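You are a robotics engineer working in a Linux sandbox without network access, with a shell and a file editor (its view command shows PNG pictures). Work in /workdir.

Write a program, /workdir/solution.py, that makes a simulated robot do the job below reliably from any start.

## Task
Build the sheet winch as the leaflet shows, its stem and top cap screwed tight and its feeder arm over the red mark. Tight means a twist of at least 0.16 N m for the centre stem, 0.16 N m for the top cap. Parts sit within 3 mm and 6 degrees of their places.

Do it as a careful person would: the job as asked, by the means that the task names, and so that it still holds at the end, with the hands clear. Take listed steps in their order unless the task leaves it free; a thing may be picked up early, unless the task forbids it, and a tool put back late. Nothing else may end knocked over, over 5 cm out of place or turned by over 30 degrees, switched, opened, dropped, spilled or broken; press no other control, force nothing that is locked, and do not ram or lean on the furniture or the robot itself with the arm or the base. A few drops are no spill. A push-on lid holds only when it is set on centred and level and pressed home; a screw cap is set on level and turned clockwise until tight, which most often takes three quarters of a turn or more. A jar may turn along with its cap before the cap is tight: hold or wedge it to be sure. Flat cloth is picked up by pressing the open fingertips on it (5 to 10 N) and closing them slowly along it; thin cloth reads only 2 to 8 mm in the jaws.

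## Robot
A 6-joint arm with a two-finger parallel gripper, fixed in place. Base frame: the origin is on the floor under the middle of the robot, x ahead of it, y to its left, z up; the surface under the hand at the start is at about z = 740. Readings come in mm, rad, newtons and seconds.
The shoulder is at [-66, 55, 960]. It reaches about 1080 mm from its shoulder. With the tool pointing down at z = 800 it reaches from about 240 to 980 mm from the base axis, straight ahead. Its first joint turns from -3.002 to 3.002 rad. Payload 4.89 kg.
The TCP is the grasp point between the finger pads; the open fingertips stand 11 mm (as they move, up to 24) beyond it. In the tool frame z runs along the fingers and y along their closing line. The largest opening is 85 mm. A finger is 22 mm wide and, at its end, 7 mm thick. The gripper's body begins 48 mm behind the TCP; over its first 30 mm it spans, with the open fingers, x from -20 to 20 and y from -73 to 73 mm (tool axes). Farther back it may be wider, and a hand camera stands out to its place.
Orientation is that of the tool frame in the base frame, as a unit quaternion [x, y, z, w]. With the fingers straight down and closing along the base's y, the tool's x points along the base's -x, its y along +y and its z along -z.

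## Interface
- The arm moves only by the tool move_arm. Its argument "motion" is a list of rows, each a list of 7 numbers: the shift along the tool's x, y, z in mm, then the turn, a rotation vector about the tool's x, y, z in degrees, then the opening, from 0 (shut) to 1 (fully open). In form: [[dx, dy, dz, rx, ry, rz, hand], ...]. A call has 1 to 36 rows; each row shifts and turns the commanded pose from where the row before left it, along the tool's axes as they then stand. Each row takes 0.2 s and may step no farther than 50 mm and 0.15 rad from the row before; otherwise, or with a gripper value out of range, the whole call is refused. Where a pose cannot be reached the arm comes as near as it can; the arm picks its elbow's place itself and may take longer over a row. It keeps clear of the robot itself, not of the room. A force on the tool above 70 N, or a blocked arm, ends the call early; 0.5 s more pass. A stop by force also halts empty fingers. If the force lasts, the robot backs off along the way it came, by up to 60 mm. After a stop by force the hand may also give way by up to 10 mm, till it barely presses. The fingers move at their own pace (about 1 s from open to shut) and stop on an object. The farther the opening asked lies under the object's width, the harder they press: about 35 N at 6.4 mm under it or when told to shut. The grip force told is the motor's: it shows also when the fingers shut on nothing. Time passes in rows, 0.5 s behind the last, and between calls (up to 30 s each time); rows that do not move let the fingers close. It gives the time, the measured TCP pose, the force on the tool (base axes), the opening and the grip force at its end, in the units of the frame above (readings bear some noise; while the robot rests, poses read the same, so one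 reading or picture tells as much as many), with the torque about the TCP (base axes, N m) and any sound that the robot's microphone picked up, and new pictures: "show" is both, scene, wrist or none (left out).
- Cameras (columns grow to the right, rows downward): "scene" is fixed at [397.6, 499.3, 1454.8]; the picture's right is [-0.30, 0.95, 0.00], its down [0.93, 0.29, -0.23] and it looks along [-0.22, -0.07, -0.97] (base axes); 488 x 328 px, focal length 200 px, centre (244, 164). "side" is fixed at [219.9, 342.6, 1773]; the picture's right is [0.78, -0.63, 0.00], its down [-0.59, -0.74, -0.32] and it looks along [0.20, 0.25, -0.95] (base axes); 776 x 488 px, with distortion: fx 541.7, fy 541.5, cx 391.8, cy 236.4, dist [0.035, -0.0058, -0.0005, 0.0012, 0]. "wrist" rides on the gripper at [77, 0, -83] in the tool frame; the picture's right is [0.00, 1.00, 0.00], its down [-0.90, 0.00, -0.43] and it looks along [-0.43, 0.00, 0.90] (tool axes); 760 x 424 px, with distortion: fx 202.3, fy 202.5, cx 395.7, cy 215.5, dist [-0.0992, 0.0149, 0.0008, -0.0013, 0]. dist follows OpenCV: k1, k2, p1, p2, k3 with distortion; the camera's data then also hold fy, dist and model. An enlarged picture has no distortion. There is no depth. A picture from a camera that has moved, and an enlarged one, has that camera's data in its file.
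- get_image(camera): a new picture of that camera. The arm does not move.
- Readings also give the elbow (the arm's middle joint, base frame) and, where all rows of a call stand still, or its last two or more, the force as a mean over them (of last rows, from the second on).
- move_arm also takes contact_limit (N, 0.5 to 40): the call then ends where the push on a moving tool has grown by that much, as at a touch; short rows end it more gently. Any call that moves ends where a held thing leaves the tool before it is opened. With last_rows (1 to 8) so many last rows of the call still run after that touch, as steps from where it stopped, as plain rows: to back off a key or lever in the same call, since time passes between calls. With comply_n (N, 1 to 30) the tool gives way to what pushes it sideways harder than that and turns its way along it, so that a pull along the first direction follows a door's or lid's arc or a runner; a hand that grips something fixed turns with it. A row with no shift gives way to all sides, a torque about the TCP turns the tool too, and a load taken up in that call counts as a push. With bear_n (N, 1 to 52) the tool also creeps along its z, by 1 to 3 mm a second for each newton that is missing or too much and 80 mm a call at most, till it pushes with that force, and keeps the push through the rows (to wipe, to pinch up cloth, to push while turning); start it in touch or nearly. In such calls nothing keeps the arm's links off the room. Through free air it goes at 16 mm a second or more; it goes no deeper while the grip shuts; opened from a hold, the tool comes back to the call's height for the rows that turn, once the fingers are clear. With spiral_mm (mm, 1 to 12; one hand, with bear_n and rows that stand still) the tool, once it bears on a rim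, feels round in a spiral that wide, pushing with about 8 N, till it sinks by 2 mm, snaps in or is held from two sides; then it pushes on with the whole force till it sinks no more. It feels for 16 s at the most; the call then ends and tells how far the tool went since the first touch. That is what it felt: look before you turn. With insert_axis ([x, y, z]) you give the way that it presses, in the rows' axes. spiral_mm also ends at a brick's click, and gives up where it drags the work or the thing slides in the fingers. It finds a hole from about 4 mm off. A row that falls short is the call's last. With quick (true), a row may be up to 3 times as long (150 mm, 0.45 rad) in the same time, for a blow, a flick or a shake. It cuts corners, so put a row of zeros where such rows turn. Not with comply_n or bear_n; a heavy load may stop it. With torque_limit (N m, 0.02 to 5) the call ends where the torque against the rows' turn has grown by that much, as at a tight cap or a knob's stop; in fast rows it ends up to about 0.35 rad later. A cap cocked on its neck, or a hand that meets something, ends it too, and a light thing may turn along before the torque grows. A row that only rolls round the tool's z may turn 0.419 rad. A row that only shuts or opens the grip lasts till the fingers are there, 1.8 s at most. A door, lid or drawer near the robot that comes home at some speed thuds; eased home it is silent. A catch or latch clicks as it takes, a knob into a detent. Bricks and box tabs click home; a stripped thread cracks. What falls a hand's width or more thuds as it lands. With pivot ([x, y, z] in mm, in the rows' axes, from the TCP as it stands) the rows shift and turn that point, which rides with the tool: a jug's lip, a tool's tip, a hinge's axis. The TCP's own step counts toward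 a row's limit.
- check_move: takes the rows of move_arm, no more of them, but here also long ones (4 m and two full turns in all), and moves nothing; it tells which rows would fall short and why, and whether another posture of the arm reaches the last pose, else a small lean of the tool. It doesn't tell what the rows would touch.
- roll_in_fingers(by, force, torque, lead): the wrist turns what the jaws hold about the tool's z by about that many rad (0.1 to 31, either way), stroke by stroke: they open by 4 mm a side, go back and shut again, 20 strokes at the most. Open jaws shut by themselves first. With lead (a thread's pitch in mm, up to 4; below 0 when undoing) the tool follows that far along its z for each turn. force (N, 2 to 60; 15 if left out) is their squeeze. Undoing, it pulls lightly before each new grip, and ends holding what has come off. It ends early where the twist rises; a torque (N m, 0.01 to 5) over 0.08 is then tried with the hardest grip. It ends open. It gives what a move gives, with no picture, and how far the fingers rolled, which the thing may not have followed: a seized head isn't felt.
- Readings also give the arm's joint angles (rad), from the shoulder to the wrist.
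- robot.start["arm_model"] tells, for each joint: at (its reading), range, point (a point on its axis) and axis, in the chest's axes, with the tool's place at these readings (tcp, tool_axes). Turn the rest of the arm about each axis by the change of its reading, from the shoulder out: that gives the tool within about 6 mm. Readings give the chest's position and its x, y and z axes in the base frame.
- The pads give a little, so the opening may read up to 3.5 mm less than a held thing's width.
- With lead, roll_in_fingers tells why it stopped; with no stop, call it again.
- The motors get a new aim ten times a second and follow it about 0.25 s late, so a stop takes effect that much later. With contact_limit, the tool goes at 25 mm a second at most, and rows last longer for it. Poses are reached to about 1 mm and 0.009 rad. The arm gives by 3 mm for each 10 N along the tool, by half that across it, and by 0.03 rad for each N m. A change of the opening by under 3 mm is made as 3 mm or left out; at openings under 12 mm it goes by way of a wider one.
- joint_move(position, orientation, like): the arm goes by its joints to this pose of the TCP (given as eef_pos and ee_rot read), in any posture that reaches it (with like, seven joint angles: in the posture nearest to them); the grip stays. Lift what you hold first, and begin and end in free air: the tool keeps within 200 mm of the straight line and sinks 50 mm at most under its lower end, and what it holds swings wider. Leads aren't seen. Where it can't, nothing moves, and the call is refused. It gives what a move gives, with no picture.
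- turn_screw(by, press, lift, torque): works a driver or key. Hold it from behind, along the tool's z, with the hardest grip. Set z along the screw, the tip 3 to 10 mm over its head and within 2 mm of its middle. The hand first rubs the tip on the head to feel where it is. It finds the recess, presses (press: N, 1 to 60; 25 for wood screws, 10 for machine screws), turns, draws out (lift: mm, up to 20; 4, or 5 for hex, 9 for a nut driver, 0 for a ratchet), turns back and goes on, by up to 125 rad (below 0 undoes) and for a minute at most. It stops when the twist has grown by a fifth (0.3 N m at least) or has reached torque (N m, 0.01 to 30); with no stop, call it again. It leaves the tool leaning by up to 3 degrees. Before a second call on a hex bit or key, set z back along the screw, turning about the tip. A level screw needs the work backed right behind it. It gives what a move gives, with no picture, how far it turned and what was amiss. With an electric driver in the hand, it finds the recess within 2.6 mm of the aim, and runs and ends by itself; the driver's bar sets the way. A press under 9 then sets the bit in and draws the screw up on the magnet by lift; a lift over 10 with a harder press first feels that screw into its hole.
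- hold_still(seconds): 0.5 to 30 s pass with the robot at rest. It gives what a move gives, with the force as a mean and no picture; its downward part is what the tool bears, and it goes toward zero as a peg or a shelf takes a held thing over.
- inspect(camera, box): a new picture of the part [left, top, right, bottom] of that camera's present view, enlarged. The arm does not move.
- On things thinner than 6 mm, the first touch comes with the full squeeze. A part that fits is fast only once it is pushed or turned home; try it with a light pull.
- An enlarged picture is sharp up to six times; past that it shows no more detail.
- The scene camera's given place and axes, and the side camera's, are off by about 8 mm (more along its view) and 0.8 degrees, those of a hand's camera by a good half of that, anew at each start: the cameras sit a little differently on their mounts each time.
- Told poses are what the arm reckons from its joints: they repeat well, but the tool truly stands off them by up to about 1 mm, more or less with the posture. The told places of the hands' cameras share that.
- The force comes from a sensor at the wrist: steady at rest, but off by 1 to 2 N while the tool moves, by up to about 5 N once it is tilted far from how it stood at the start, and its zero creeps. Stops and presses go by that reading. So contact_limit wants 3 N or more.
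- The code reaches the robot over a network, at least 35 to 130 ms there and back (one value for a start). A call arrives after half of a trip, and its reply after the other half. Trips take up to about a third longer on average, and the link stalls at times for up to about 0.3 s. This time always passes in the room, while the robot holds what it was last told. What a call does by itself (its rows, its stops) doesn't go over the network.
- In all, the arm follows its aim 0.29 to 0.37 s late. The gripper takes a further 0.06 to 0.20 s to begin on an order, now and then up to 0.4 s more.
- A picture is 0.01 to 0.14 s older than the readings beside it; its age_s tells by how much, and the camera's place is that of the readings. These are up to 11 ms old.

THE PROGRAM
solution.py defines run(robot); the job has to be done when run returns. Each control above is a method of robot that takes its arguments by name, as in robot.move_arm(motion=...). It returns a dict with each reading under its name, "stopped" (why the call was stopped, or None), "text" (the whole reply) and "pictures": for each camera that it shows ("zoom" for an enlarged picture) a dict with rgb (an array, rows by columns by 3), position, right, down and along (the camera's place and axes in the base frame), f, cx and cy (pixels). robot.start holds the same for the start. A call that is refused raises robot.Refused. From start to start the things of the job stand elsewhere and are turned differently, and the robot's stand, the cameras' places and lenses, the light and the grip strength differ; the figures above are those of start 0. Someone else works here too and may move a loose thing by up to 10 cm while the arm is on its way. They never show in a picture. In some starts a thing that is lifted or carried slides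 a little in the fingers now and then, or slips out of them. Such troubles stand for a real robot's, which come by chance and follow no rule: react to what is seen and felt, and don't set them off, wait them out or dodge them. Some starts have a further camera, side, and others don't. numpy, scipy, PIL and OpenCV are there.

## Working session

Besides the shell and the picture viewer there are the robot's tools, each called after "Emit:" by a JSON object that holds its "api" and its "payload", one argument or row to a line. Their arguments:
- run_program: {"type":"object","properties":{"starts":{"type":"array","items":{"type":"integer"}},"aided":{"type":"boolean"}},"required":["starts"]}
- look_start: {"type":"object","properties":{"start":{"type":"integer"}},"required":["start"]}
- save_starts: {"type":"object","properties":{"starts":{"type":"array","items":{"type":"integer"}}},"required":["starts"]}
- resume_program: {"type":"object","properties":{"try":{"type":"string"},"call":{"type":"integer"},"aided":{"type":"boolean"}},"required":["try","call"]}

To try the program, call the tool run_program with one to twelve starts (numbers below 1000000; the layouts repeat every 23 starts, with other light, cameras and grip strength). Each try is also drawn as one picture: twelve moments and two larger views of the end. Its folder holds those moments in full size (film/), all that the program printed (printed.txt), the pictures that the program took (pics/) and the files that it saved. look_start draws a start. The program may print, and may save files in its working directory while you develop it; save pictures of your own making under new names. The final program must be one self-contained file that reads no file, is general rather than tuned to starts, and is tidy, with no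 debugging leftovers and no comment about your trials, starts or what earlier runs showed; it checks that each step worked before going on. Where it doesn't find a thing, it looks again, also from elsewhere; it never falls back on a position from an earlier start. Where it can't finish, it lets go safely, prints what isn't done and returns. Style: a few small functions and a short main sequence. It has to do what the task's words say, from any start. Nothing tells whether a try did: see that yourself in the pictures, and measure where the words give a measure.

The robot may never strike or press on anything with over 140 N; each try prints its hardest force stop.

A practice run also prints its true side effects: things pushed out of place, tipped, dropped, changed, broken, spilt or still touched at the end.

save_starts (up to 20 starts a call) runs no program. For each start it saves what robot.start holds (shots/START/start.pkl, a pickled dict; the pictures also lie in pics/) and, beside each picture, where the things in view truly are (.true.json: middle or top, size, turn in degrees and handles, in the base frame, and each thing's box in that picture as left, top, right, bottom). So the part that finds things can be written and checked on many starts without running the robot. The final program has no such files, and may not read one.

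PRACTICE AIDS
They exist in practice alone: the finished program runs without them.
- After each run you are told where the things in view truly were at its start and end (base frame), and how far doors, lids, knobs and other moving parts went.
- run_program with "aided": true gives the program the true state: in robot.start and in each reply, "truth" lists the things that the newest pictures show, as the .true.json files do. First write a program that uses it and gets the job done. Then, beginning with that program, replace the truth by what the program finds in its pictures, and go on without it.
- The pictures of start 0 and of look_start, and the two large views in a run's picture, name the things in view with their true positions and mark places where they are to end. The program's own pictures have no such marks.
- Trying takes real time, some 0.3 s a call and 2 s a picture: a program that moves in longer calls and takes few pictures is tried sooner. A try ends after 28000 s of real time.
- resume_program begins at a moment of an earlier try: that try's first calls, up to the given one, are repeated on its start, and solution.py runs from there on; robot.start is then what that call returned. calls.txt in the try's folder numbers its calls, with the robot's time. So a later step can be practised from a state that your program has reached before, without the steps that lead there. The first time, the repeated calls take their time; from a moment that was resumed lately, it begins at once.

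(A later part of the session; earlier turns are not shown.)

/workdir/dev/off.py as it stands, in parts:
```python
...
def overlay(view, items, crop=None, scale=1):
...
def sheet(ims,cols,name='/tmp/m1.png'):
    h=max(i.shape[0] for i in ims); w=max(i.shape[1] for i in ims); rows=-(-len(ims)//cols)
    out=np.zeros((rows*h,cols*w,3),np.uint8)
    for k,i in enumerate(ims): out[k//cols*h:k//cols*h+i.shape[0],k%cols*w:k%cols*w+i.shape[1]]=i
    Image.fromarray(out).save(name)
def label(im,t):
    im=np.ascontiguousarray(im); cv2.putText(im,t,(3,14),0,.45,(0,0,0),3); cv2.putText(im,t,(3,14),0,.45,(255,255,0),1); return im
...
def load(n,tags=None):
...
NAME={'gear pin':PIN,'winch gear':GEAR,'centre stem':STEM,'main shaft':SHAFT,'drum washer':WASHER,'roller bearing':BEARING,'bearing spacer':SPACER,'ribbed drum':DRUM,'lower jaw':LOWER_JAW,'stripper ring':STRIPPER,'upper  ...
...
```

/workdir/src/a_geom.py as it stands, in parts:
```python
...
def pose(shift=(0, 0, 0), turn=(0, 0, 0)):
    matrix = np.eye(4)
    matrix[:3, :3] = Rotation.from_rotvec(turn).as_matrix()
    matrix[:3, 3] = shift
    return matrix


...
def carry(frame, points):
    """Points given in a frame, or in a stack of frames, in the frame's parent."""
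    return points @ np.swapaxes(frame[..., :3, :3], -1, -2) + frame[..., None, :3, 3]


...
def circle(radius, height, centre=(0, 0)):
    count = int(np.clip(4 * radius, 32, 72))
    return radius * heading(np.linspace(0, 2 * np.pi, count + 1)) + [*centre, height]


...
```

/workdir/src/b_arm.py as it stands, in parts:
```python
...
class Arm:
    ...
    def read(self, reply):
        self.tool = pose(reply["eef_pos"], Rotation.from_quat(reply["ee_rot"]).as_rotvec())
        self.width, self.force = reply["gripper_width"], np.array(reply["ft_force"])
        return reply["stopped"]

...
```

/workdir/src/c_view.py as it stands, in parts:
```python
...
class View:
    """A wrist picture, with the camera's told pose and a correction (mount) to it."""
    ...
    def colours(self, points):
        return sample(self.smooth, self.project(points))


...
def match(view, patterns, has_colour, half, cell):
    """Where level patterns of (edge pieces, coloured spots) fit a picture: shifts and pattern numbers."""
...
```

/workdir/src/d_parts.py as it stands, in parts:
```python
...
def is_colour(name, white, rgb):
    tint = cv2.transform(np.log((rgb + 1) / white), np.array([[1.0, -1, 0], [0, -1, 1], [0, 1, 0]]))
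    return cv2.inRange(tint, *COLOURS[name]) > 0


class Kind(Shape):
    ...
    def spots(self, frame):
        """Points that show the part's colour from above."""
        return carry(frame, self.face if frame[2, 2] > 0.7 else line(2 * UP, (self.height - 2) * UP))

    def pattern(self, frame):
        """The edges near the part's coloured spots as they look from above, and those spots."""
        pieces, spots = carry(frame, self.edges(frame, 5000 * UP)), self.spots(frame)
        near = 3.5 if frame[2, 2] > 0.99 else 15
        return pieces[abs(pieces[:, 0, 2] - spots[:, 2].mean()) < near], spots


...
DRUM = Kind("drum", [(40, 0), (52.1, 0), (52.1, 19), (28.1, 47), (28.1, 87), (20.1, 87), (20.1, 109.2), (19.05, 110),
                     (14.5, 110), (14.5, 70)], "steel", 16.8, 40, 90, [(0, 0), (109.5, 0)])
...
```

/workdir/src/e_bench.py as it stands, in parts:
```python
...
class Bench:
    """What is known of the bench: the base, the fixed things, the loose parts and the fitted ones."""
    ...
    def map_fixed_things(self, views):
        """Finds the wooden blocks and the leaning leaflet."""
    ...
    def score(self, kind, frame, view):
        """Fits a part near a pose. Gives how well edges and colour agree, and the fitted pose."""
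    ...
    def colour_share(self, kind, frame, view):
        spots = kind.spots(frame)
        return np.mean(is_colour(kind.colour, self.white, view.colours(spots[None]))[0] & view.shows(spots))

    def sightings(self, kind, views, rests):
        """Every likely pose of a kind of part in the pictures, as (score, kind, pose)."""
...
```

```bash
cd /workdir; cut -c1-230 runs/013_start0/printed.txt | head -120
```

```text
[    6    12] base [372.5 669.3 762. ]
[   31    49] calibrated [374.9 672.8 762. ] -45.05 [-3.8 -0.3  5.3] [-0.62, 0.5, -0.08]
[   49   120] survey missing [] leaflet True
[   84   150] == 0 gear pin at [352.7 535.7 753.6] tilt 0 true-est [-0.7 -1.7  0.4] tilt 0 yaw 144.0 z [740.0, 769.0]
[   95   165]   picked lean 0.0 open 26 w 12.1 roll -0.02 grasp [ 0.4  0.5 38.2] score 0.85 true-est [-0.6 -1.9 -0.5] tilt 0 yaw 144.0 z [740.0, 769.0]
[  100   174]   in hand: moved [-0.6 -0.  -0.6] lean -0.2 share 0.69/0.69 true-est [ 0.1 -1.7  0.4] tilt 0 yaw -141.0 z [782.0, 811.0]
[  107   184]   released z 789.4 F [-0.3  0.4  0.7]
[  112   191]   check 0.83 [-0.4  0.5  1.4] [0.  0.9 0. ] true-est [ 0.2 -0.9 -0.5] tilt 0 yaw -141.0 z [752.0, 781.0]
[  118   199] == 1 gear pin at [431.  893.  754.2] tilt 0 true-est [-1.  -1.  -0.2] tilt 0 yaw -103.0 z [740.0, 769.0]
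[  134   221]   picked lean -20.1 open 26 w 12.1 roll -0.01 grasp [-1.  -2.2 40.4] score 0.79 true-est [-0.6 -1.2 -1.1] tilt 0 yaw -103.0 z [740.0, 769.0]
[  139   233]   in hand: moved [-0.3 -0.4 -1. ] lean -20.3 share 0.73/0.75 true-est [-0.2 -1.3 -0.4] tilt 0 yaw -28.0 z [781.0, 811.0]
[  147   249]     stop: stopped in row 6: the force on the tool changed by as much as was asked; the commanded pose now lies on the ro F [-0.4  0.   0.6] T [0.01, -0.08, 0.0] z 791.8 w 12.1 
[  148   251]   released z 791.8 F [-0.5 -0.4  0.2]
[  153   259]   check 0.41 [-0.3 -0.6  0.5] [-0.   0.6 -0. ] true-est [-0.  -0.7 -0.5] tilt 0 yaw -28.0 z [752.0, 781.0]
[  159   267] == 2 gear at [322.2 777.4 747. ] tilt 0 true-est [-0.2 -1.4  0. ] tilt 0 yaw -45.0 z [740.0, 754.0]
[  176   286]   picked lean -0.2 open 42.5 w 28.1 roll -0.66 grasp [ 0.1 -0.3 26.1] score 0.74 true-est [-0.3 -1.4 -0.5] tilt 0 yaw -45.0 z [740.0, 754.0]
[  179   293]   in hand: moved [ 0.1  0.2 -0.8] lean 0.2 share 0.66/0.67 true-est [ 0.5 -0.8 -1.2] tilt 0 yaw -30.0 z [800.0, 815.0]
[  183   299]     stop: stopped in row 9: the force on the tool changed by as much as was asked; the commanded pose now lies on the ro F [0.3 0.  0.4] T [0.0, 0.02, 0.02] z 788.0 w 28.1 
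[  184   300]   released z 788.0 F [-0.1  0.6  0.5]
[  190   306]   check 0.69 [0.3 0.  0.8] [0.7 0.  0. ] true-est [-0.8 -0.9  0. ] tilt 0 yaw -30.0 z [762.0, 776.0]
[  193   310] == 3 gear at [230.2 558.1 746.7] tilt 0 true-est [-0.2 -1.1  0.3] tilt 0 yaw -134.0 z [740.0, 754.0]
[  202   323]   picked lean 0.2 open 42.5 w 28.1 roll -0.0 grasp [-0.1  0.1 26.5] score 0.80 true-est [-0.2 -1.1 -0.2] tilt 0 yaw -134.0 z [740.0, 754.0]
[  207   333]   in hand: moved [-0.3  0.4 -0.7] lean 0.9 share 0.76/0.76 true-est [ 0.1 -1.6 -0.2] tilt 0 yaw -89.0 z [800.0, 814.0]
[  214   349]     stop: stopped in row 9: the force on the tool changed by as much as was asked; the commanded pose now lies on the ro F [-0.2  0.6  0.7] T [-0.05, -0.04, 0.03] z 788.2 w 28.1 
[  215   351]   released z 788.3 F [-0.2  0.5  0.4]
[  220   362]   check 0.54 [-0.2  0.7  1. ] [-0.4 -2.1  0. ] true-est [ 1.  -1.7  0. ] tilt 0 yaw -74.0 z [762.0, 776.0]
[  225   370] == 4 centre stem at [245.5 813.1 759.4] tilt 96 true-est [-0.5 -1.1  0.6] tilt 96 yaw 145.0 z [721.0, 799.0]
[  243   393]   picked lean -45.0 open 40.4 w 26.9 roll -2.75 grasp [-12.5  -0.5  77.2] score 0.85 true-est [-0.8 -1.  -0.7] tilt 96 yaw 145.0 z [721.0, 799.0]
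[  250   408]   in hand: moved [-0.7 -1.1 -1.2] lean -44.8 share 0.69/0.69 true-est [-0.  -0.3 -0.8] tilt 0 yaw 27.0 z [800.0, 926.0]
[  253   415]     stop: stopped in row 8: the force on the tool changed by as much as was asked; the commanded pose now lies on the ro F [-0.6 -0.7 -4.6] T [-0.04, 0.08, 0.07] z 843.6 w 26.9 
[  255   417]   released z 843.6 F [-0.5 -0.4 -1.8]
[  269   541]     roll: ef_pos: [375.5, 672.0, 883.0] | ee_rot: [0.741, 0.672, 0.003, -0.004] | ft_force: [-0.5, 0.3, 0.6] | mean force: [-0.49, 0.32, 0.55] | wrist_torque: [-0.04, -0.05, 0.0] | gripper_width: 41.7 | grip_force: 0
[  335   569]     roll: 0.003] | ft_force: [-0.3, 0.1, 0.3] | mean force: [-0.42, 0.26, 0.27] | wrist_torque: [0.01, -0.05, -0.02] | gripper_width: 41.1 | grip_force: 0.1 | joint angles: [0.949, 0.693, 0.0, 1.309, 2.011, 1.567, -0
[  357   569]     stop: the twist at the wrist rose to the torque asked for F [-0.3  0.1  0.3] T [0.01, -0.05, -0.02] z 882.8 w 41.1 
[  362   575]   check 0.44 [0.6 0.1 0.4] [ 0.  -0.2 -0. ] true-est [ 0.1 -0.8  0. ] tilt 0 yaw 33.0 z [762.0, 888.0]
[  366   581] == 5 main shaft at [267.2 922.8 806.9] tilt 0 true-est [-1.2 -1.8  0.1] tilt 0 yaw -36.0 z [744.0, 871.0]
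[  377   598]   picked lean -19.8 open 36.8 w 21.9 roll -0.01 grasp [ -0.9  -1.9 143.1] score 0.91 true-est [-0.4 -1.7 -1. ] tilt 0 yaw -36.0 z [744.0, 871.0]
[  380   608]   in hand: moved [-0.5 -0.1 -0.5] lean -19.9 share 0.58/0.58 true-est [-0.7 -1.7  0.3] tilt 0 yaw -51.0 z [908.0, 1035.0]
[  392   630]   released z 915.5 F [-0.4 -0.5  1.1]
[  397   639]   check 0.78 [ 0.4  0.3 -0.2] [ 0.4 -0.1 -0. ] true-est [-0.9 -0.8 -1.5] tilt 0 yaw -51.0 z [774.0, 901.0]
[  400   642] == 6 drum washer at [243.3 730.4 755.7] tilt 0 true-est [-0.3 -1.4  0.3] tilt 0 yaw -36.0 z [754.0, 758.0]
[  411   654]   picked lean -0.1 open 61 w 46.8 roll -0.08 grasp [-0.2  0.1 22.2] score 0.80 true-est [-0.  -1.  -0.7] tilt 0 yaw -36.0 z [754.0, 758.0]
[  414   659]   in hand: moved [-0.5  0.9 -0.1] lean 0.1 share 0.54/0.54 true-est [-0.8 -1.6  0.1] tilt 0 yaw -51.0 z [921.0, 925.0]
[  422   673]   released z 858.6 F [-0.1  0.5  0.1]
[  427   683]   check 0.29 [0.3 0.1 0.9] [-0.2 -0.   0. ] true-est [-0.9 -1.8  0. ] tilt 0 yaw -51.0 z [788.0, 792.0]
[  430   689] == 7 bearing at [190.8 622.2 749.5] tilt 0 true-est [ 0.2 -1.2  0.5] tilt 0 yaw 74.0 z [740.0, 760.0]
[  442   713]   picked lean -0.0 open 51.7 w 37.2 roll -0.07 grasp [-0.1 -0.2 28.2] score 0.53 true-est [ 0.2 -1.4  0.2] tilt 0 yaw 74.0 z [740.0, 760.0]
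[  446   724]   in hand: moved [ 0.3  0.8 -0.7] lean -0.7 share 0.51/0.60 true-est [-0.4 -1.5 -0.4] tilt 0 yaw 60.0 z [922.0, 942.0]
[  460   760]   released z 858.8 F [-0.5  0.1  0.1]
[  465   768]   check 0.28 [-0.2 -0.5  1.6] [0.1 0.7 0. ] true-est [ 0.1 -0.8  0. ] tilt 0 yaw 62.0 z [792.0, 812.0]
[  469   772] == 8 red spacer at [ 96.8 906.6 744.8] tilt 0 true-est [-0.8 -1.6  1.2] tilt 0 yaw 125.0 z [740.0, 752.0]
[  483   793]   picked lean -0.2 open 50.4 w 36.4 roll -0.01 grasp [-0.2  0.4 24.8] score 0.83 true-est [-0.1 -1.7 -0.6] tilt 0 yaw 125.0 z [740.0, 752.0]
[  487   803]   in hand: moved [-0.3  0.5 -0.9] lean 1.2 share 0.61/0.61 true-est [-0.4 -1.5  0.1] tilt 0 yaw 95.0 z [922.0, 934.0]
[  500   835]   released z 860.4 F [-0.1  0.6  0.2]
[  505   844]   check 0.27 [ 0.1 -0.5  0.6] [-0.2  1.3  0. ] true-est [-0.9 -0.8  0. ] tilt 0 yaw 95.0 z [812.0, 824.0]
[  508   851] == 9 bearing at [178.4 838.4 750.1] tilt 0 true-est [ 0.6 -1.4 -0.1] tilt 0 yaw -171.0 z [740.0, 760.0]
[  519   868]   picked lean -0.0 open 51.7 w 37.6 roll 0.05 grasp [ 0.2  0.  29.3] score 0.65 true-est [ 0.4 -1.8  0.2] tilt 0 yaw -171.0 z [740.0, 760.0]
[  523   876]   in hand: moved [ 0.4  0.3 -0.8] lean -0.6 share 0.67/0.69 true-est [ 0.1 -1.6 -1.2] tilt 0 yaw 174.0 z [922.0, 942.0]
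[  536   902]   released z 858.9 F [-0.2  0.5  0.9]
[  540   909]   check 0.31 [-0.1  0.2  0.5] [-0.1 -0.4 -0. ] true-est [ 0.1 -0.8  0. ] tilt 0 yaw 173.0 z [824.0, 844.0]
[  566   975] survey missing [] leaflet True
[  584  1002] == 10 drum at [615.1 323.4 794.9] tilt 0 true-est [-0.1 -0.4  0.1] tilt 0 yaw -33.0 z [740.0, 850.0]
[  596  1024]   picked lean -0.1 open 54 w 39.6 roll -0.03 grasp [ -0.3  -0.5 113.2] score 0.68 true-est [ 0.2 -0.5 -0.6] tilt 0 yaw -33.0 z [740.0, 850.0]
[  601  1033]   in hand: moved [-1.4  0.3 -1.1] lean 0.5 share 0.69/0.69 true-est [ 0.3 -1.3 -0.5] tilt 0 yaw -3.0 z [920.0, 1031.0]
[  614  1061]     stop: stopped in row 13: the force on the tool changed by as much as was asked; the commanded pose now lies on the r F [ 0.   0.3 -1.8] T [-0.04, -0.03, 0.03] z 875.5 w 39.6 
[  615  1064]   released z 875.6 F [-0.1  0.5  0.7]
[  620  1075]   check 0.36 [1.2 0.1 0.2] [-0.  -0.1  0. ] true-est [-0.9 -1.8  0. ] tilt 0 yaw -3.0 z [762.0, 873.0]
[  623  1081] == 11 lower jaw at [501.1 471.  745.1] tilt 0 true-est [-0.1 -1.  -1.1] tilt 0 yaw -175.0 z [740.0, 749.0]
[  637  1106]   picked lean 0.3 open 84 w 69.5 roll 0.09 grasp [ 0.4  0.1 17.8] score 0.72 true-est [-0.1 -1.2 -1.3] tilt 0 yaw -175.0 z [740.0, 749.0]
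[  640  1119]   in hand: moved [-0.1  0.7  0. ] lean 0.4 share 0.54/0.54 true-est [-0.3 -1.2 -0.3] tilt 0 yaw -160.0 z [921.0, 930.0]
[  651  1150]     stop: stopped in row 20: the force on the tool changed by as much as was asked; the commanded pose now lies on the r F [0.  0.9 1.1] T [-0.09, -0.01, 0.04] z 868.0 w 69.5 
[  652  1154]   released z 868.0 F [0.1 0.8 0.5]
[  657  1162]   check 0.35 [ 0.8 -0.2  0.7] [-0.4 -0.2 -0. ] true-est [-0.9 -1.8 -0.5] tilt 0 yaw -160.0 z [850.0, 859.0]
[  662  1168] == 12 stripper ring at [644.1 524.5 743.5] tilt 0 true-est [-0.1 -0.5 -0.5] tilt 0 yaw -140.0 z [740.0, 746.0]
[  676  1184]   picked lean -0.1 open 65.6 w 51.7 roll 0.73 grasp [-0.5  0.3 21.9] score 0.64 true-est [-0.3 -0.9 -1.1] tilt 0 yaw -140.0 z [740.0, 746.0]
[  680  1193]   in hand: moved [-0.2  1.  -0.4] lean -0.5 share 0.55/0.55 true-est [-0.1 -1.  -0.9] tilt 0 yaw -125.0 z [920.0, 926.0]
[  686  1207]     stop: stopped in row 15: the force on the tool changed by as much as was asked; the commanded pose now lies on the r F [-0.7  0.5 -0.1] T [-0.12, -0.07, 0.02] z 892.9 w 51.7 
[  688  1213]   in hand: moved [-0.  -0.   0.3] lean -0.3 share 0.75/0.76 true-est [ 0.1 -0.9 -0.7] tilt 0 yaw -125.0 z [921.0, 927.0]
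[  696  1233]   released z 881.1 F [-0.5  1.   0.2]
[  700  1242]   check 0.41 [0.2 0.1 0.7] [0.9 0.8 0. ] true-est [ 0.1 -1.8  0. ] tilt 0 yaw -125.0 z [859.0, 865.0]
[  703  1247] == 13 upper jaw at [481.6 819.2 744.2] tilt 0 true-est [-0.6 -1.2  0.8] tilt 0 yaw -38.0 z [740.0, 750.0]
[  717  1267]   picked lean -9.9 open 84 w 70.0 roll 0.08 grasp [ 0.1  0.4 20.5] score 0.72 true-est [-0.3 -1.2 -0.8] tilt 0 yaw -38.0 z [740.0, 750.0]
[  720  1274]   in hand: moved [-1.1  0.8 -1.2] lean -9.8 share 0.37/0.62 true-est [-0.5 -1.3 -0.8] tilt 0 yaw -37.0 z [921.0, 931.0]
[  729  1294]   released z 884.2 F [-0.6  0.4  0.2]
[  734  1304]   check 0.38 [0.8 0.2 0.2] [-0.1  0.2  0. ] true-est [-0.9 -1.8  0. ] tilt 0 yaw -37.0 z [865.0, 875.0]
[  737  1309] == 14 feeder arm at [369.6 392.1 751. ] tilt 17 true-est [-0.2 -0.9  0.3] tilt 19 yaw 132.0 z [720.0, 768.0]
[  747  1326]   picked lean 0.2 open 61.3 w 47.9 roll -0.03 grasp [-0.3 -0.2 21.2] score 0.68 true-est [-0.6 -0.8  0. ] tilt 19 yaw 132.0 z [720.0, 768.0]
[  755  1345]   in hand: moved [-0.3 -0.7 -0.7] lean 1.8 share 0.84/0.85 true-est [ 0.2 -0.3 -0.9] tilt 2 yaw -45.0 z [899.0, 930.0]
[  765  1374]   released z 896.9 F [-0.2  0.4  0.6]
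[  770  1383]   check 0.52 [-0.5  0.6  0.3] [-0.4  0.5  0.4] true-est [ 0.4 -0.5 -1. ] tilt 0 yaw -45.0 z [853.0, 881.0]
[  776  1394] == 15 top cap at [310.  496.3 749.6] tilt 0 true-est [-0.  -1.3 -0.6] tilt 0 yaw -178.0 z [740.0, 759.0]
[  789  1412]   picked lean -0.2 open 58 w 44.0 roll -0.01 grasp [-0.3  0.3 26.1] score 0.69 true-est [-0.  -1.2 -0.9] tilt 0 yaw -178.0 z [740.0, 759.0]
[  792  1421]   in hand: moved [-0.2  0.8 -0.5] lean 0.2 share 0.68/0.68 true-est [-0.1 -1.8 -0.4] tilt 0 yaw -179.0 z [920.0, 939.0]
[  800  1446]     stop: stopped in row 9: the force on the tool changed by as much as was asked; the commanded pose now lies on the ro F [0.3 0.  0.7] T [0.02, 0.0, 0.01] z 913.3 w 44.0 
[  801  1449]   released z 913.3 F [0.3 0.3 0.8]
[  810  1689]     roll: .2 | eef_pos: [375.0, 671.9, 910.6] | ee_rot: [0.741, 0.671, -0.001, 0.004] | ft_force: [0.0, 1.0, 0.0] | mean force: [0.02, 0.67, -0.22] | wrist_torque: [-0.12, 0.0, 0.0] | gripper_width: 64.8 | grip_force
[  878  1749]     roll: , 0.002] | ft_force: [-0.2, 0.5, 0.3] | mean force: [-0.13, 0.49, 0.13] | wrist_torque: [-0.05, 0.0, 0.01] | gripper_width: 64.8 | grip_force: 0.1 | joint angles: [0.953, 0.67, 0.0, 1.267, 1.939, 1.576, -0.
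[  901  1749]     stop: the twist at the wrist rose to the torque asked for F [-0.2  0.5  0.3] T [-0.05, 0.0, 0.01] z 910.9 w 64.8 
[  906  1756]   check 0.58 [ 0.3 -0.1  1. ] [-0.3 -0.6  0. ] true-est [ 0.1 -0.8  0. ] tilt 0 yaw -174.0 z [883.0, 902.0]
[  906  1756] end
```

View /workdir/runs/013_start0/film.png

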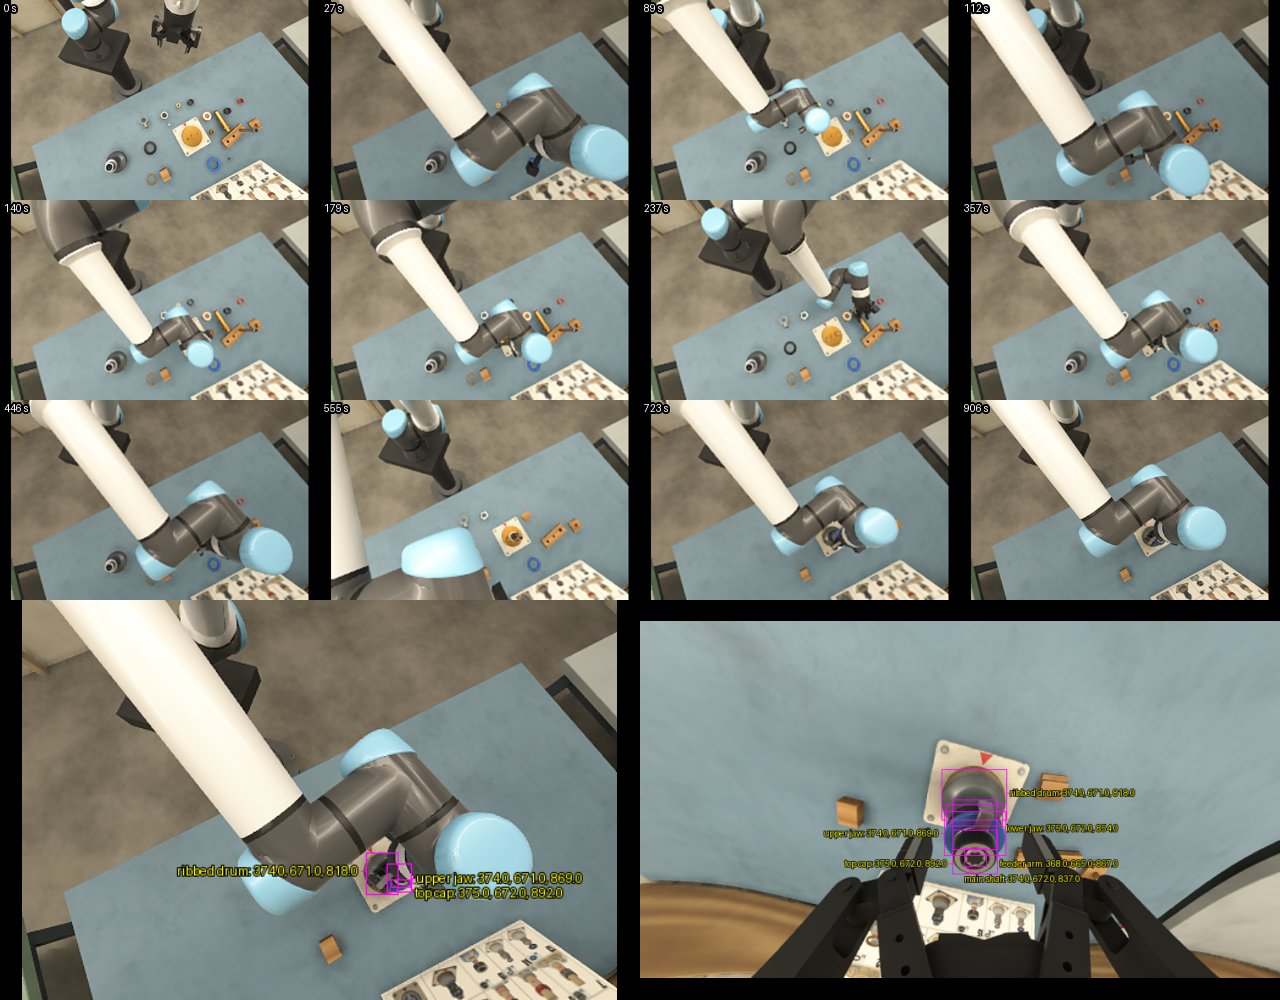

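```bash
cd /workdir; cat >> dev/off.py <<'EOF'
BY={k.name:k for k in NAME.values()}
def runlog(name):
    L=pickle.load(open(glob.glob(f'/workdir/runs/{name}*/log.pkl')[0],'rb'))
    return L
def vw(e):
    p=dict(e['pic']); p['rgb']=cv2.imdecode(p['rgb'],1)[...,::-1]; return View(p,e['mount'],e['tool'],e['target'])
def runbench(L):
    B,w=[e['bench'] for e in L if 'bench' in e][0]; return Bench(B,w)
EOF
cat > dev/show.py <<'EOF'
# show.py run t0 t1 [tag] [cols] [scale]
exec(open('dev/off.py').read())
L=runlog(sys.argv[1]); t0,t1=map(float,sys.argv[2:4]); tag=sys.argv[4] if len(sys.argv)>4 else ''
cols=int(sys.argv[5]) if len(sys.argv)>5 else 2; sc=float(sys.argv[6]) if len(sys.argv)>6 else 1
ims=[label(cv2.resize(overlay(vw(e),[(BY[k],F) for k,F in e.get('items',[])]),None,fx=sc,fy=sc,interpolation=cv2.INTER_AREA),f"{i} {e['tag']} {e['t']:.0f}") for i,e in enumerate(L) if t0<=e['t']<=t1 and tag in e['tag']]
sheet(ims,cols); print(len(ims))
EOF
python dev/show.py 013 0 1000 locate 4 0.6; grep -n "roll:" runs/013_start0/printed.txt | cut -c200-700
```

```text
17
ripper_width: 41.7 | grip_force: 0.0 | joint angles: [0.949, 0.693, 0.0, 1.306, 2.005, 1.566, 2.616] | elbow: [211.8, 225.0, 1287.1] | chest position: [0.1, 0.1, 960.1] | chest axes: [[1.0, 0.0, 0.0], [0.0, 1.0, 0.0], [0.0, 0.0, 1.0]] | fingers rolled: 18.326 | strokes: 7
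.693, 0.0, 1.309, 2.011, 1.567, -0.01] | elbow: [211.8, 225.0, 1287.1] | chest position: [0.1, 0.1, 960.1] | chest axes: [[1.0, 0.0, 0.0], [0.0, 1.0, 0.0], [0.0, 0.0, 1.0]] | fingers rolled: 0.314 | strokes: 2 | stopped: the twist at the wrist rose to the torque asked for
| gripper_width: 64.8 | grip_force: 0.0 | joint angles: [0.953, 0.672, 0.0, 1.262, 1.932, 1.58, 2.623] | elbow: [208.0, 220.2, 1292.1] | chest position: [0.1, 0.1, 960.1] | chest axes: [[1.0, 0.0, 0.0], [0.0, 1.0, 0.0], [0.0, 0.0, 1.0]] | fingers rolled: 18.326 | strokes: 7
.67, 0.0, 1.267, 1.939, 1.576, -0.105] | elbow: [206.9, 218.8, 1292.8] | chest position: [0.1, 0.1, 960.1] | chest axes: [[1.0, 0.0, 0.0], [0.0, 1.0, 0.0], [0.0, 0.0, 1.0]] | fingers rolled: 0.314 | strokes: 2 | stopped: the twist at the wrist rose to the torque asked for
```

View /tmp/m1.png

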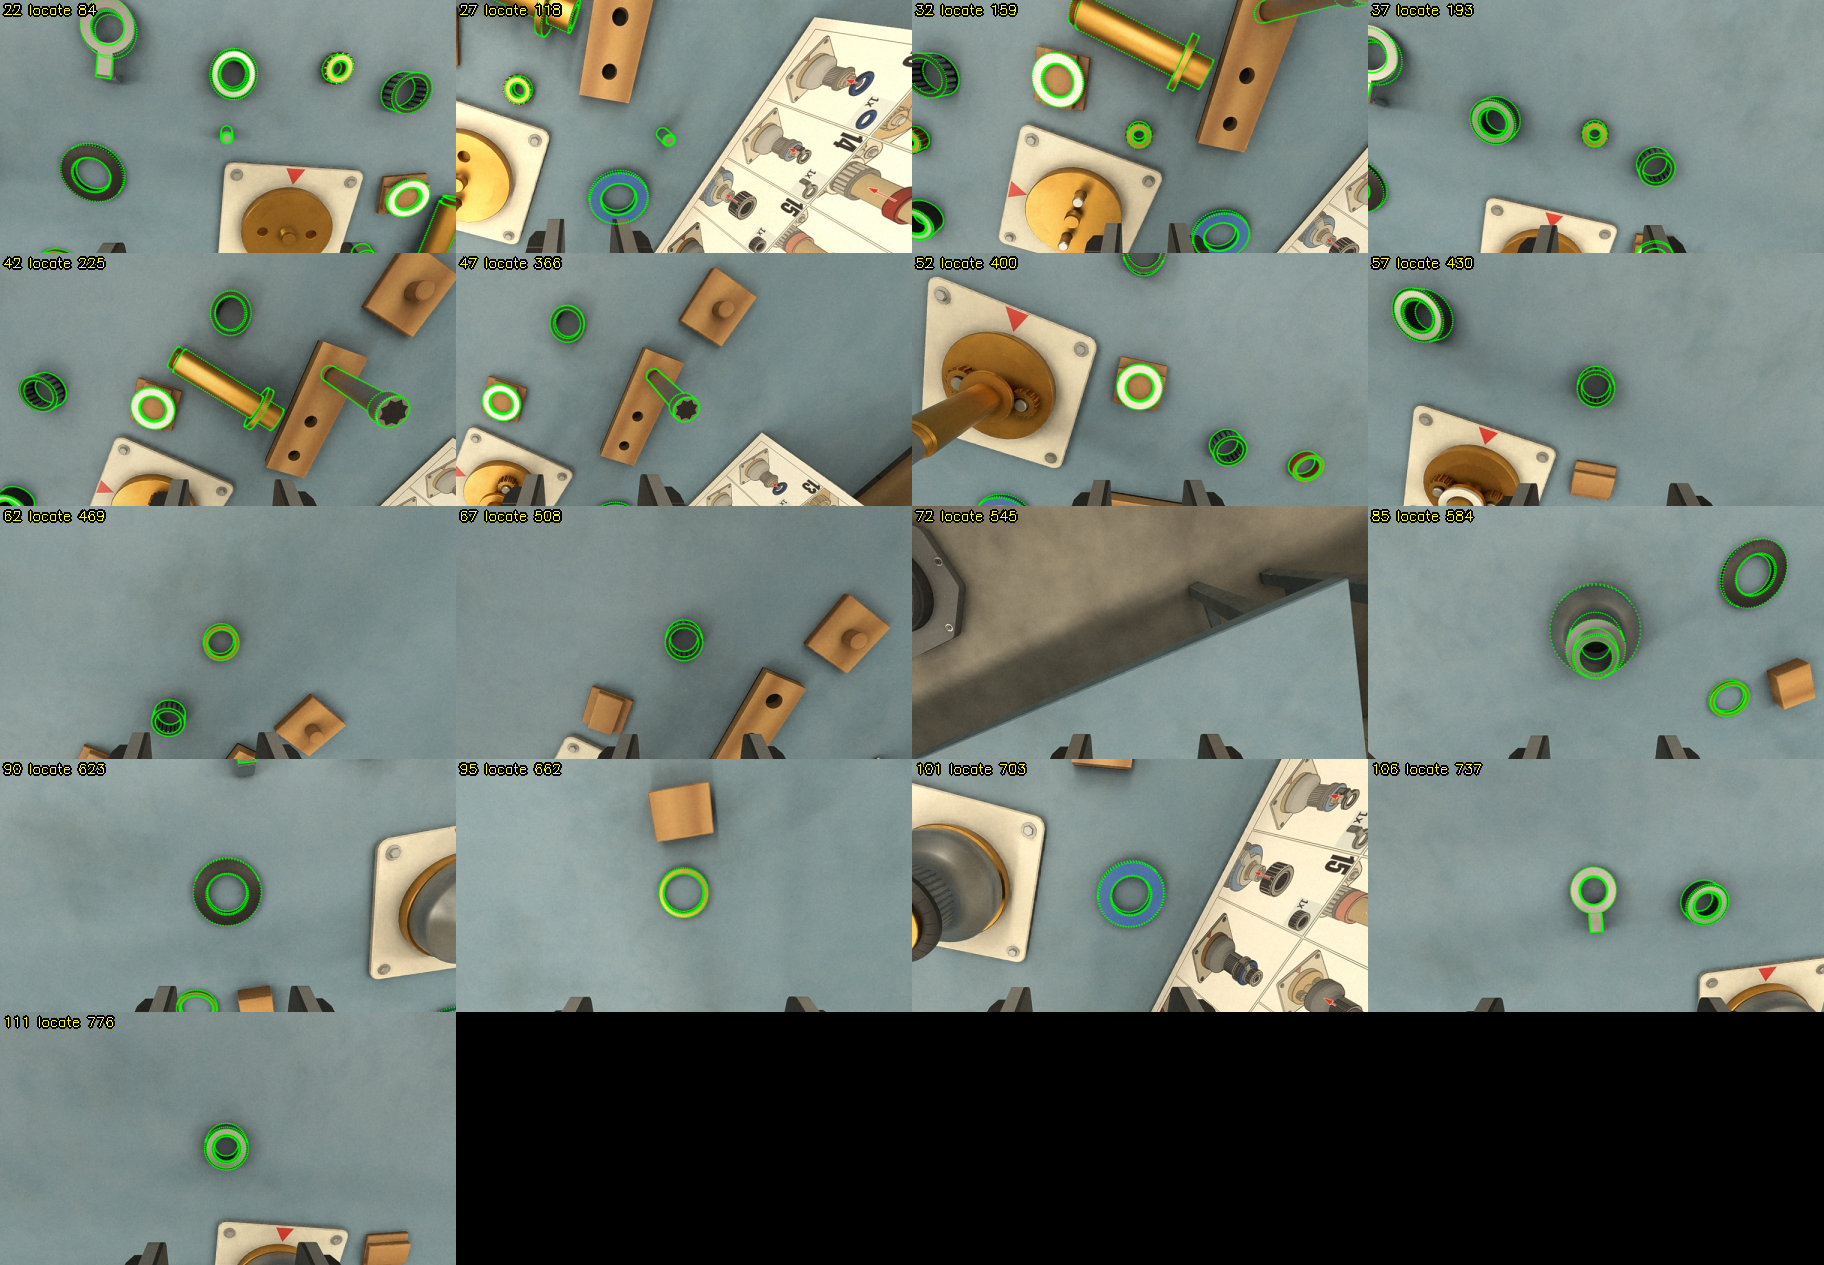

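```bash
cd /workdir; cat > dev/t17.py <<'EOF'
exec(open('dev/off.py').read())
L=runlog('013'); b=runbench(L); V=[vw(e) for e in L if e['tag']=='survey'][:12]; b.map_fixed_things(V)
ims=[]
S=[]
for v in V:
    for s,k,F in b.sightings(DRUM,[v],DRUM.rests[:1]): S.append((s,F,v))
S.sort(key=lambda x:-x[0])
for s,F,v in S[:4]: print(s,carry(np.linalg.inv(b.base),F[None,:3,3])); ims.append(overlay(v,[(DRUM,F)]))
print([ (k,carry(np.linalg.inv(b.base),F[None,:3,3])) for k,F in [e for e in L if e['tag']=='survey'][11]['items'] if k=='drum'])
sheet(ims,2)
EOF
python dev/t17.py
```

```text
0.2791164658634538 [[101.19 229.76 -22.05]]
0.18290258449304175 [[-124.81  -33.13  -23.92]]
0.16598360655737704 [[-202.75  277.18  -21.68]]
0.16355140186915887 [[-68.5   48.47 -22.79]]
[('drum', array([[-569.35, -458.11,   43.78]]))]
```

View /tmp/m1.png

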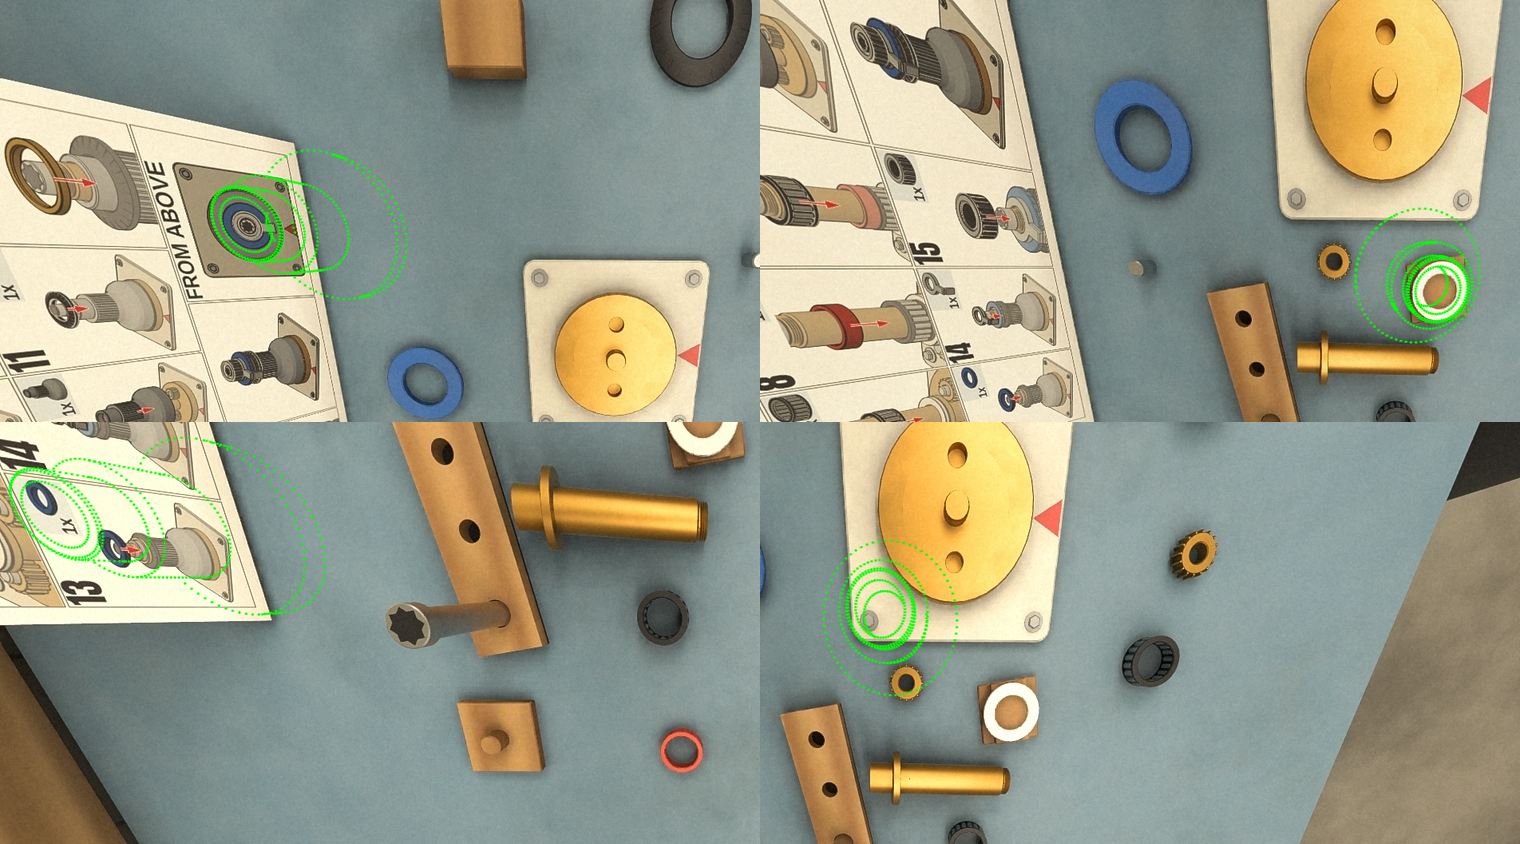

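```bash
cd /workdir; python dev/show.py 013 0 60 survey 3 0.8
```

```text
12
```

View /tmp/m1.png

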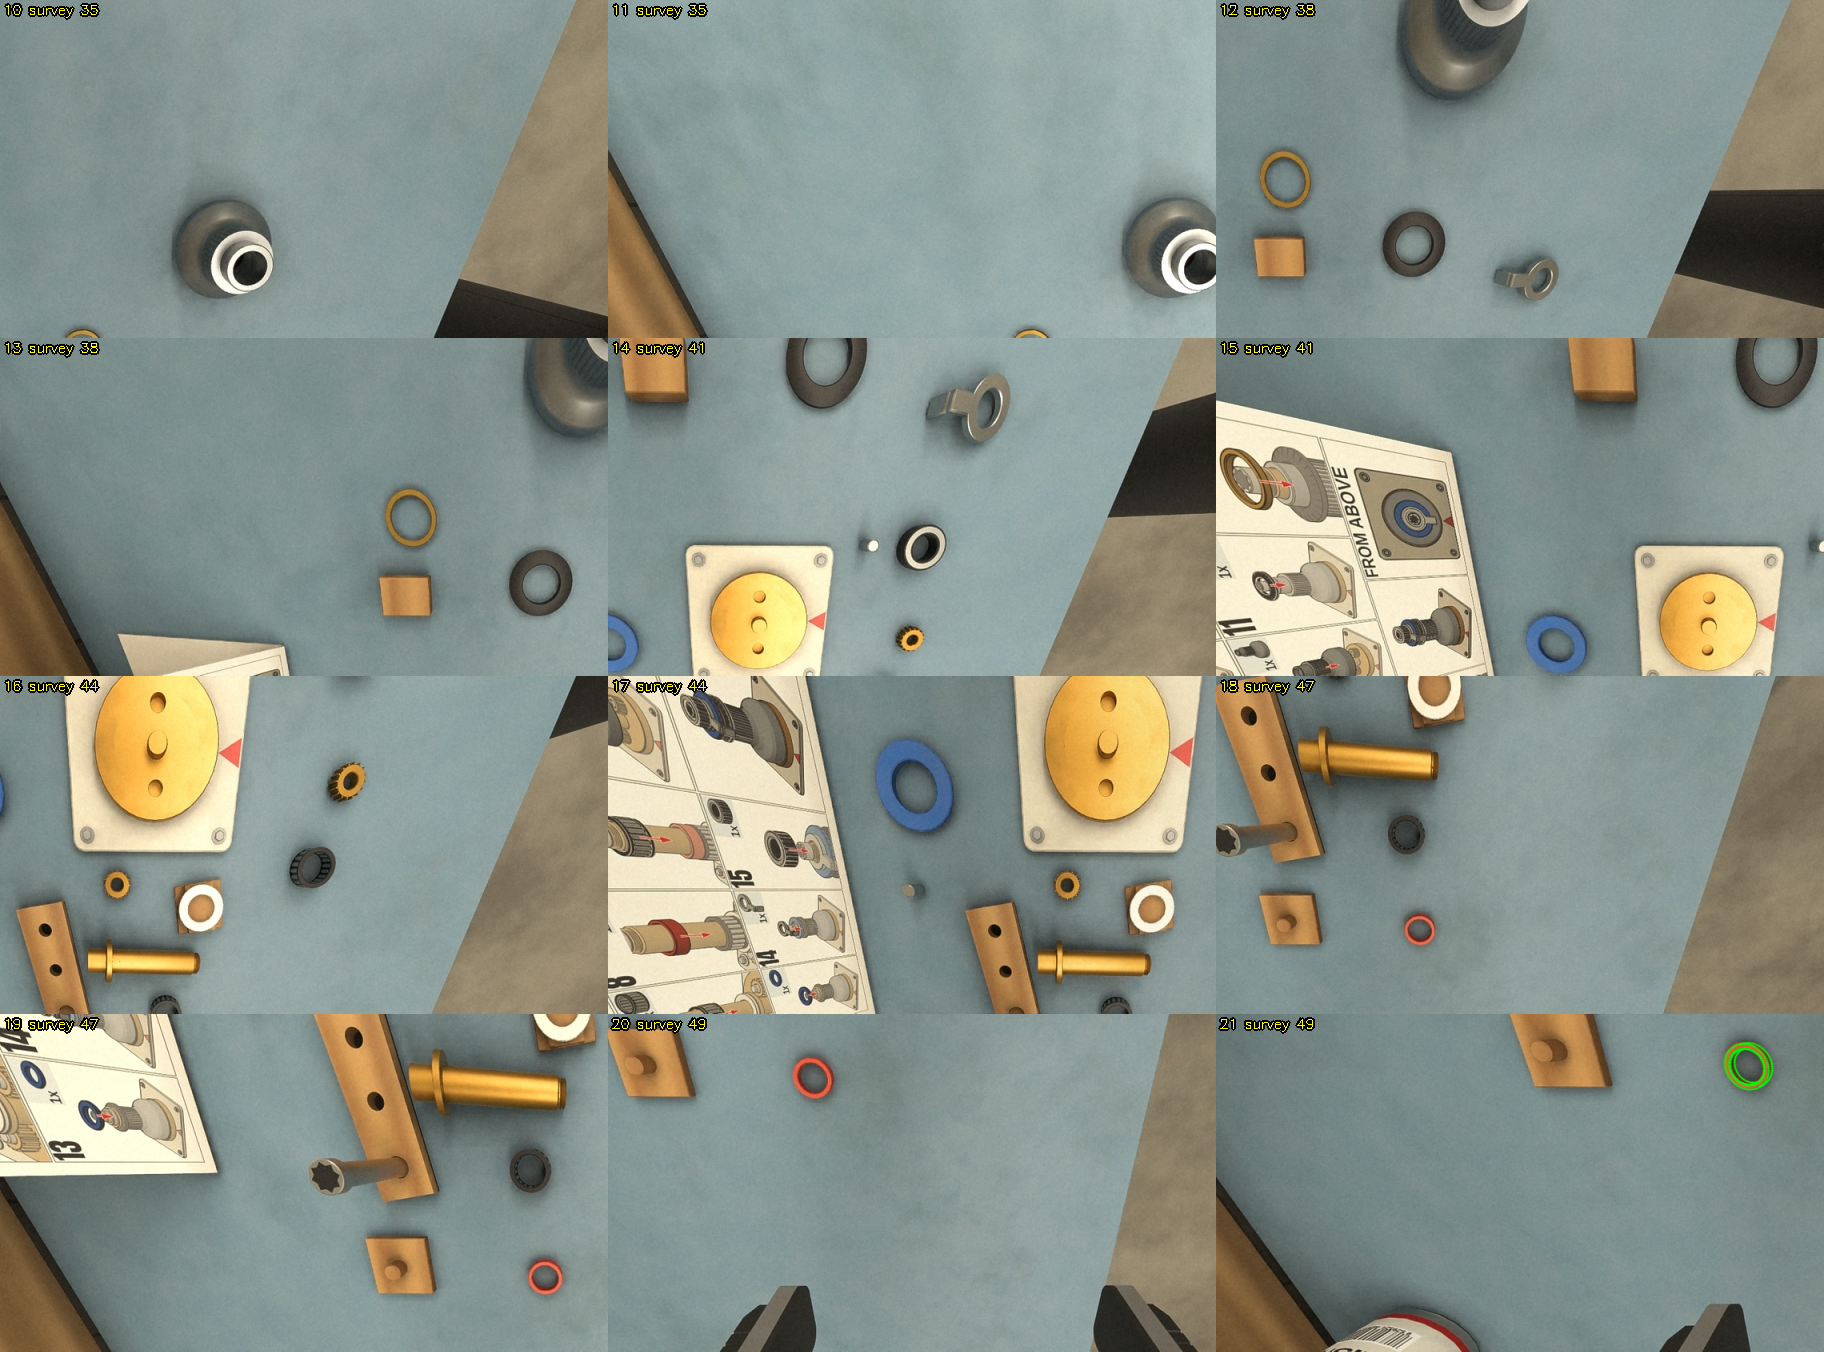

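```bash
cd /workdir; cat > dev/t17.py <<'EOF'
exec(open('dev/off.py').read())
L=runlog('013'); b=runbench(L); V=[vw(e) for e in L if e['tag']=='survey'][:12]; b.map_fixed_things(V)
v=V[0]; F=pose([615.1,323.4,740]); print(b.score(DRUM,F,v)[0],b.colour_share(DRUM,F,v),b.white,v.grain)
c=v.colours(DRUM.spots(F)[None])[0]; print(c[::8]); r,g,bl=np.log((c+1)/b.white).T; print(np.c_[r-g,bl-g,g][::8])
print(match(v,[DRUM.pattern(DRUM.rests[0])],lambda rgb:is_colour('steel',b.white,rgb),330,1.25))
for e in L:
    if e['tag']=='calibrate': w=vw(e); print(np.median(w.colours(carry(b.base,circle(70,-15))[None])[0],0))
EOF
python dev/t17.py
```

```text
0.24143262673430307 0.5735294117647058 [219.24 201.24 165.74] 1.3180254
[[252.   248.15 236.54]
 [252.63 250.01 240.55]
 [251.99 249.51 238.71]
 [250.18 248.03 235.89]
 [239.21 233.8  218.23]
 [229.6  223.18 204.6 ]
 [228.21 220.66 200.9 ]
 [242.54 237.52 218.84]
 [251.39 247.48 233.34]]
[[-0.07  0.15  0.21]
 [-0.08  0.16  0.22]
 [-0.08  0.15  0.22]
 [-0.08  0.14  0.21]
 [-0.06  0.13  0.15]
 [-0.06  0.11  0.11]
 [-0.05  0.1   0.1 ]
 [-0.06  0.11  0.17]
 [-0.07  0.14  0.21]]
[(array([615.91, 325.98,   0.  ]), np.int64(0)), (array([474.66, 178.48,   0.  ]), np.int64(0))]
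[217.41 199.12 162.5 ]
[227.2  210.87 173.63]
[223.73 203.75 166.39]
[189.23 170.9  141.13]
[197.89 180.46 147.4 ]
[209.01 192.99 157.34]
[219.17 202.59 166.65]
[232.96 213.46 176.04]
```

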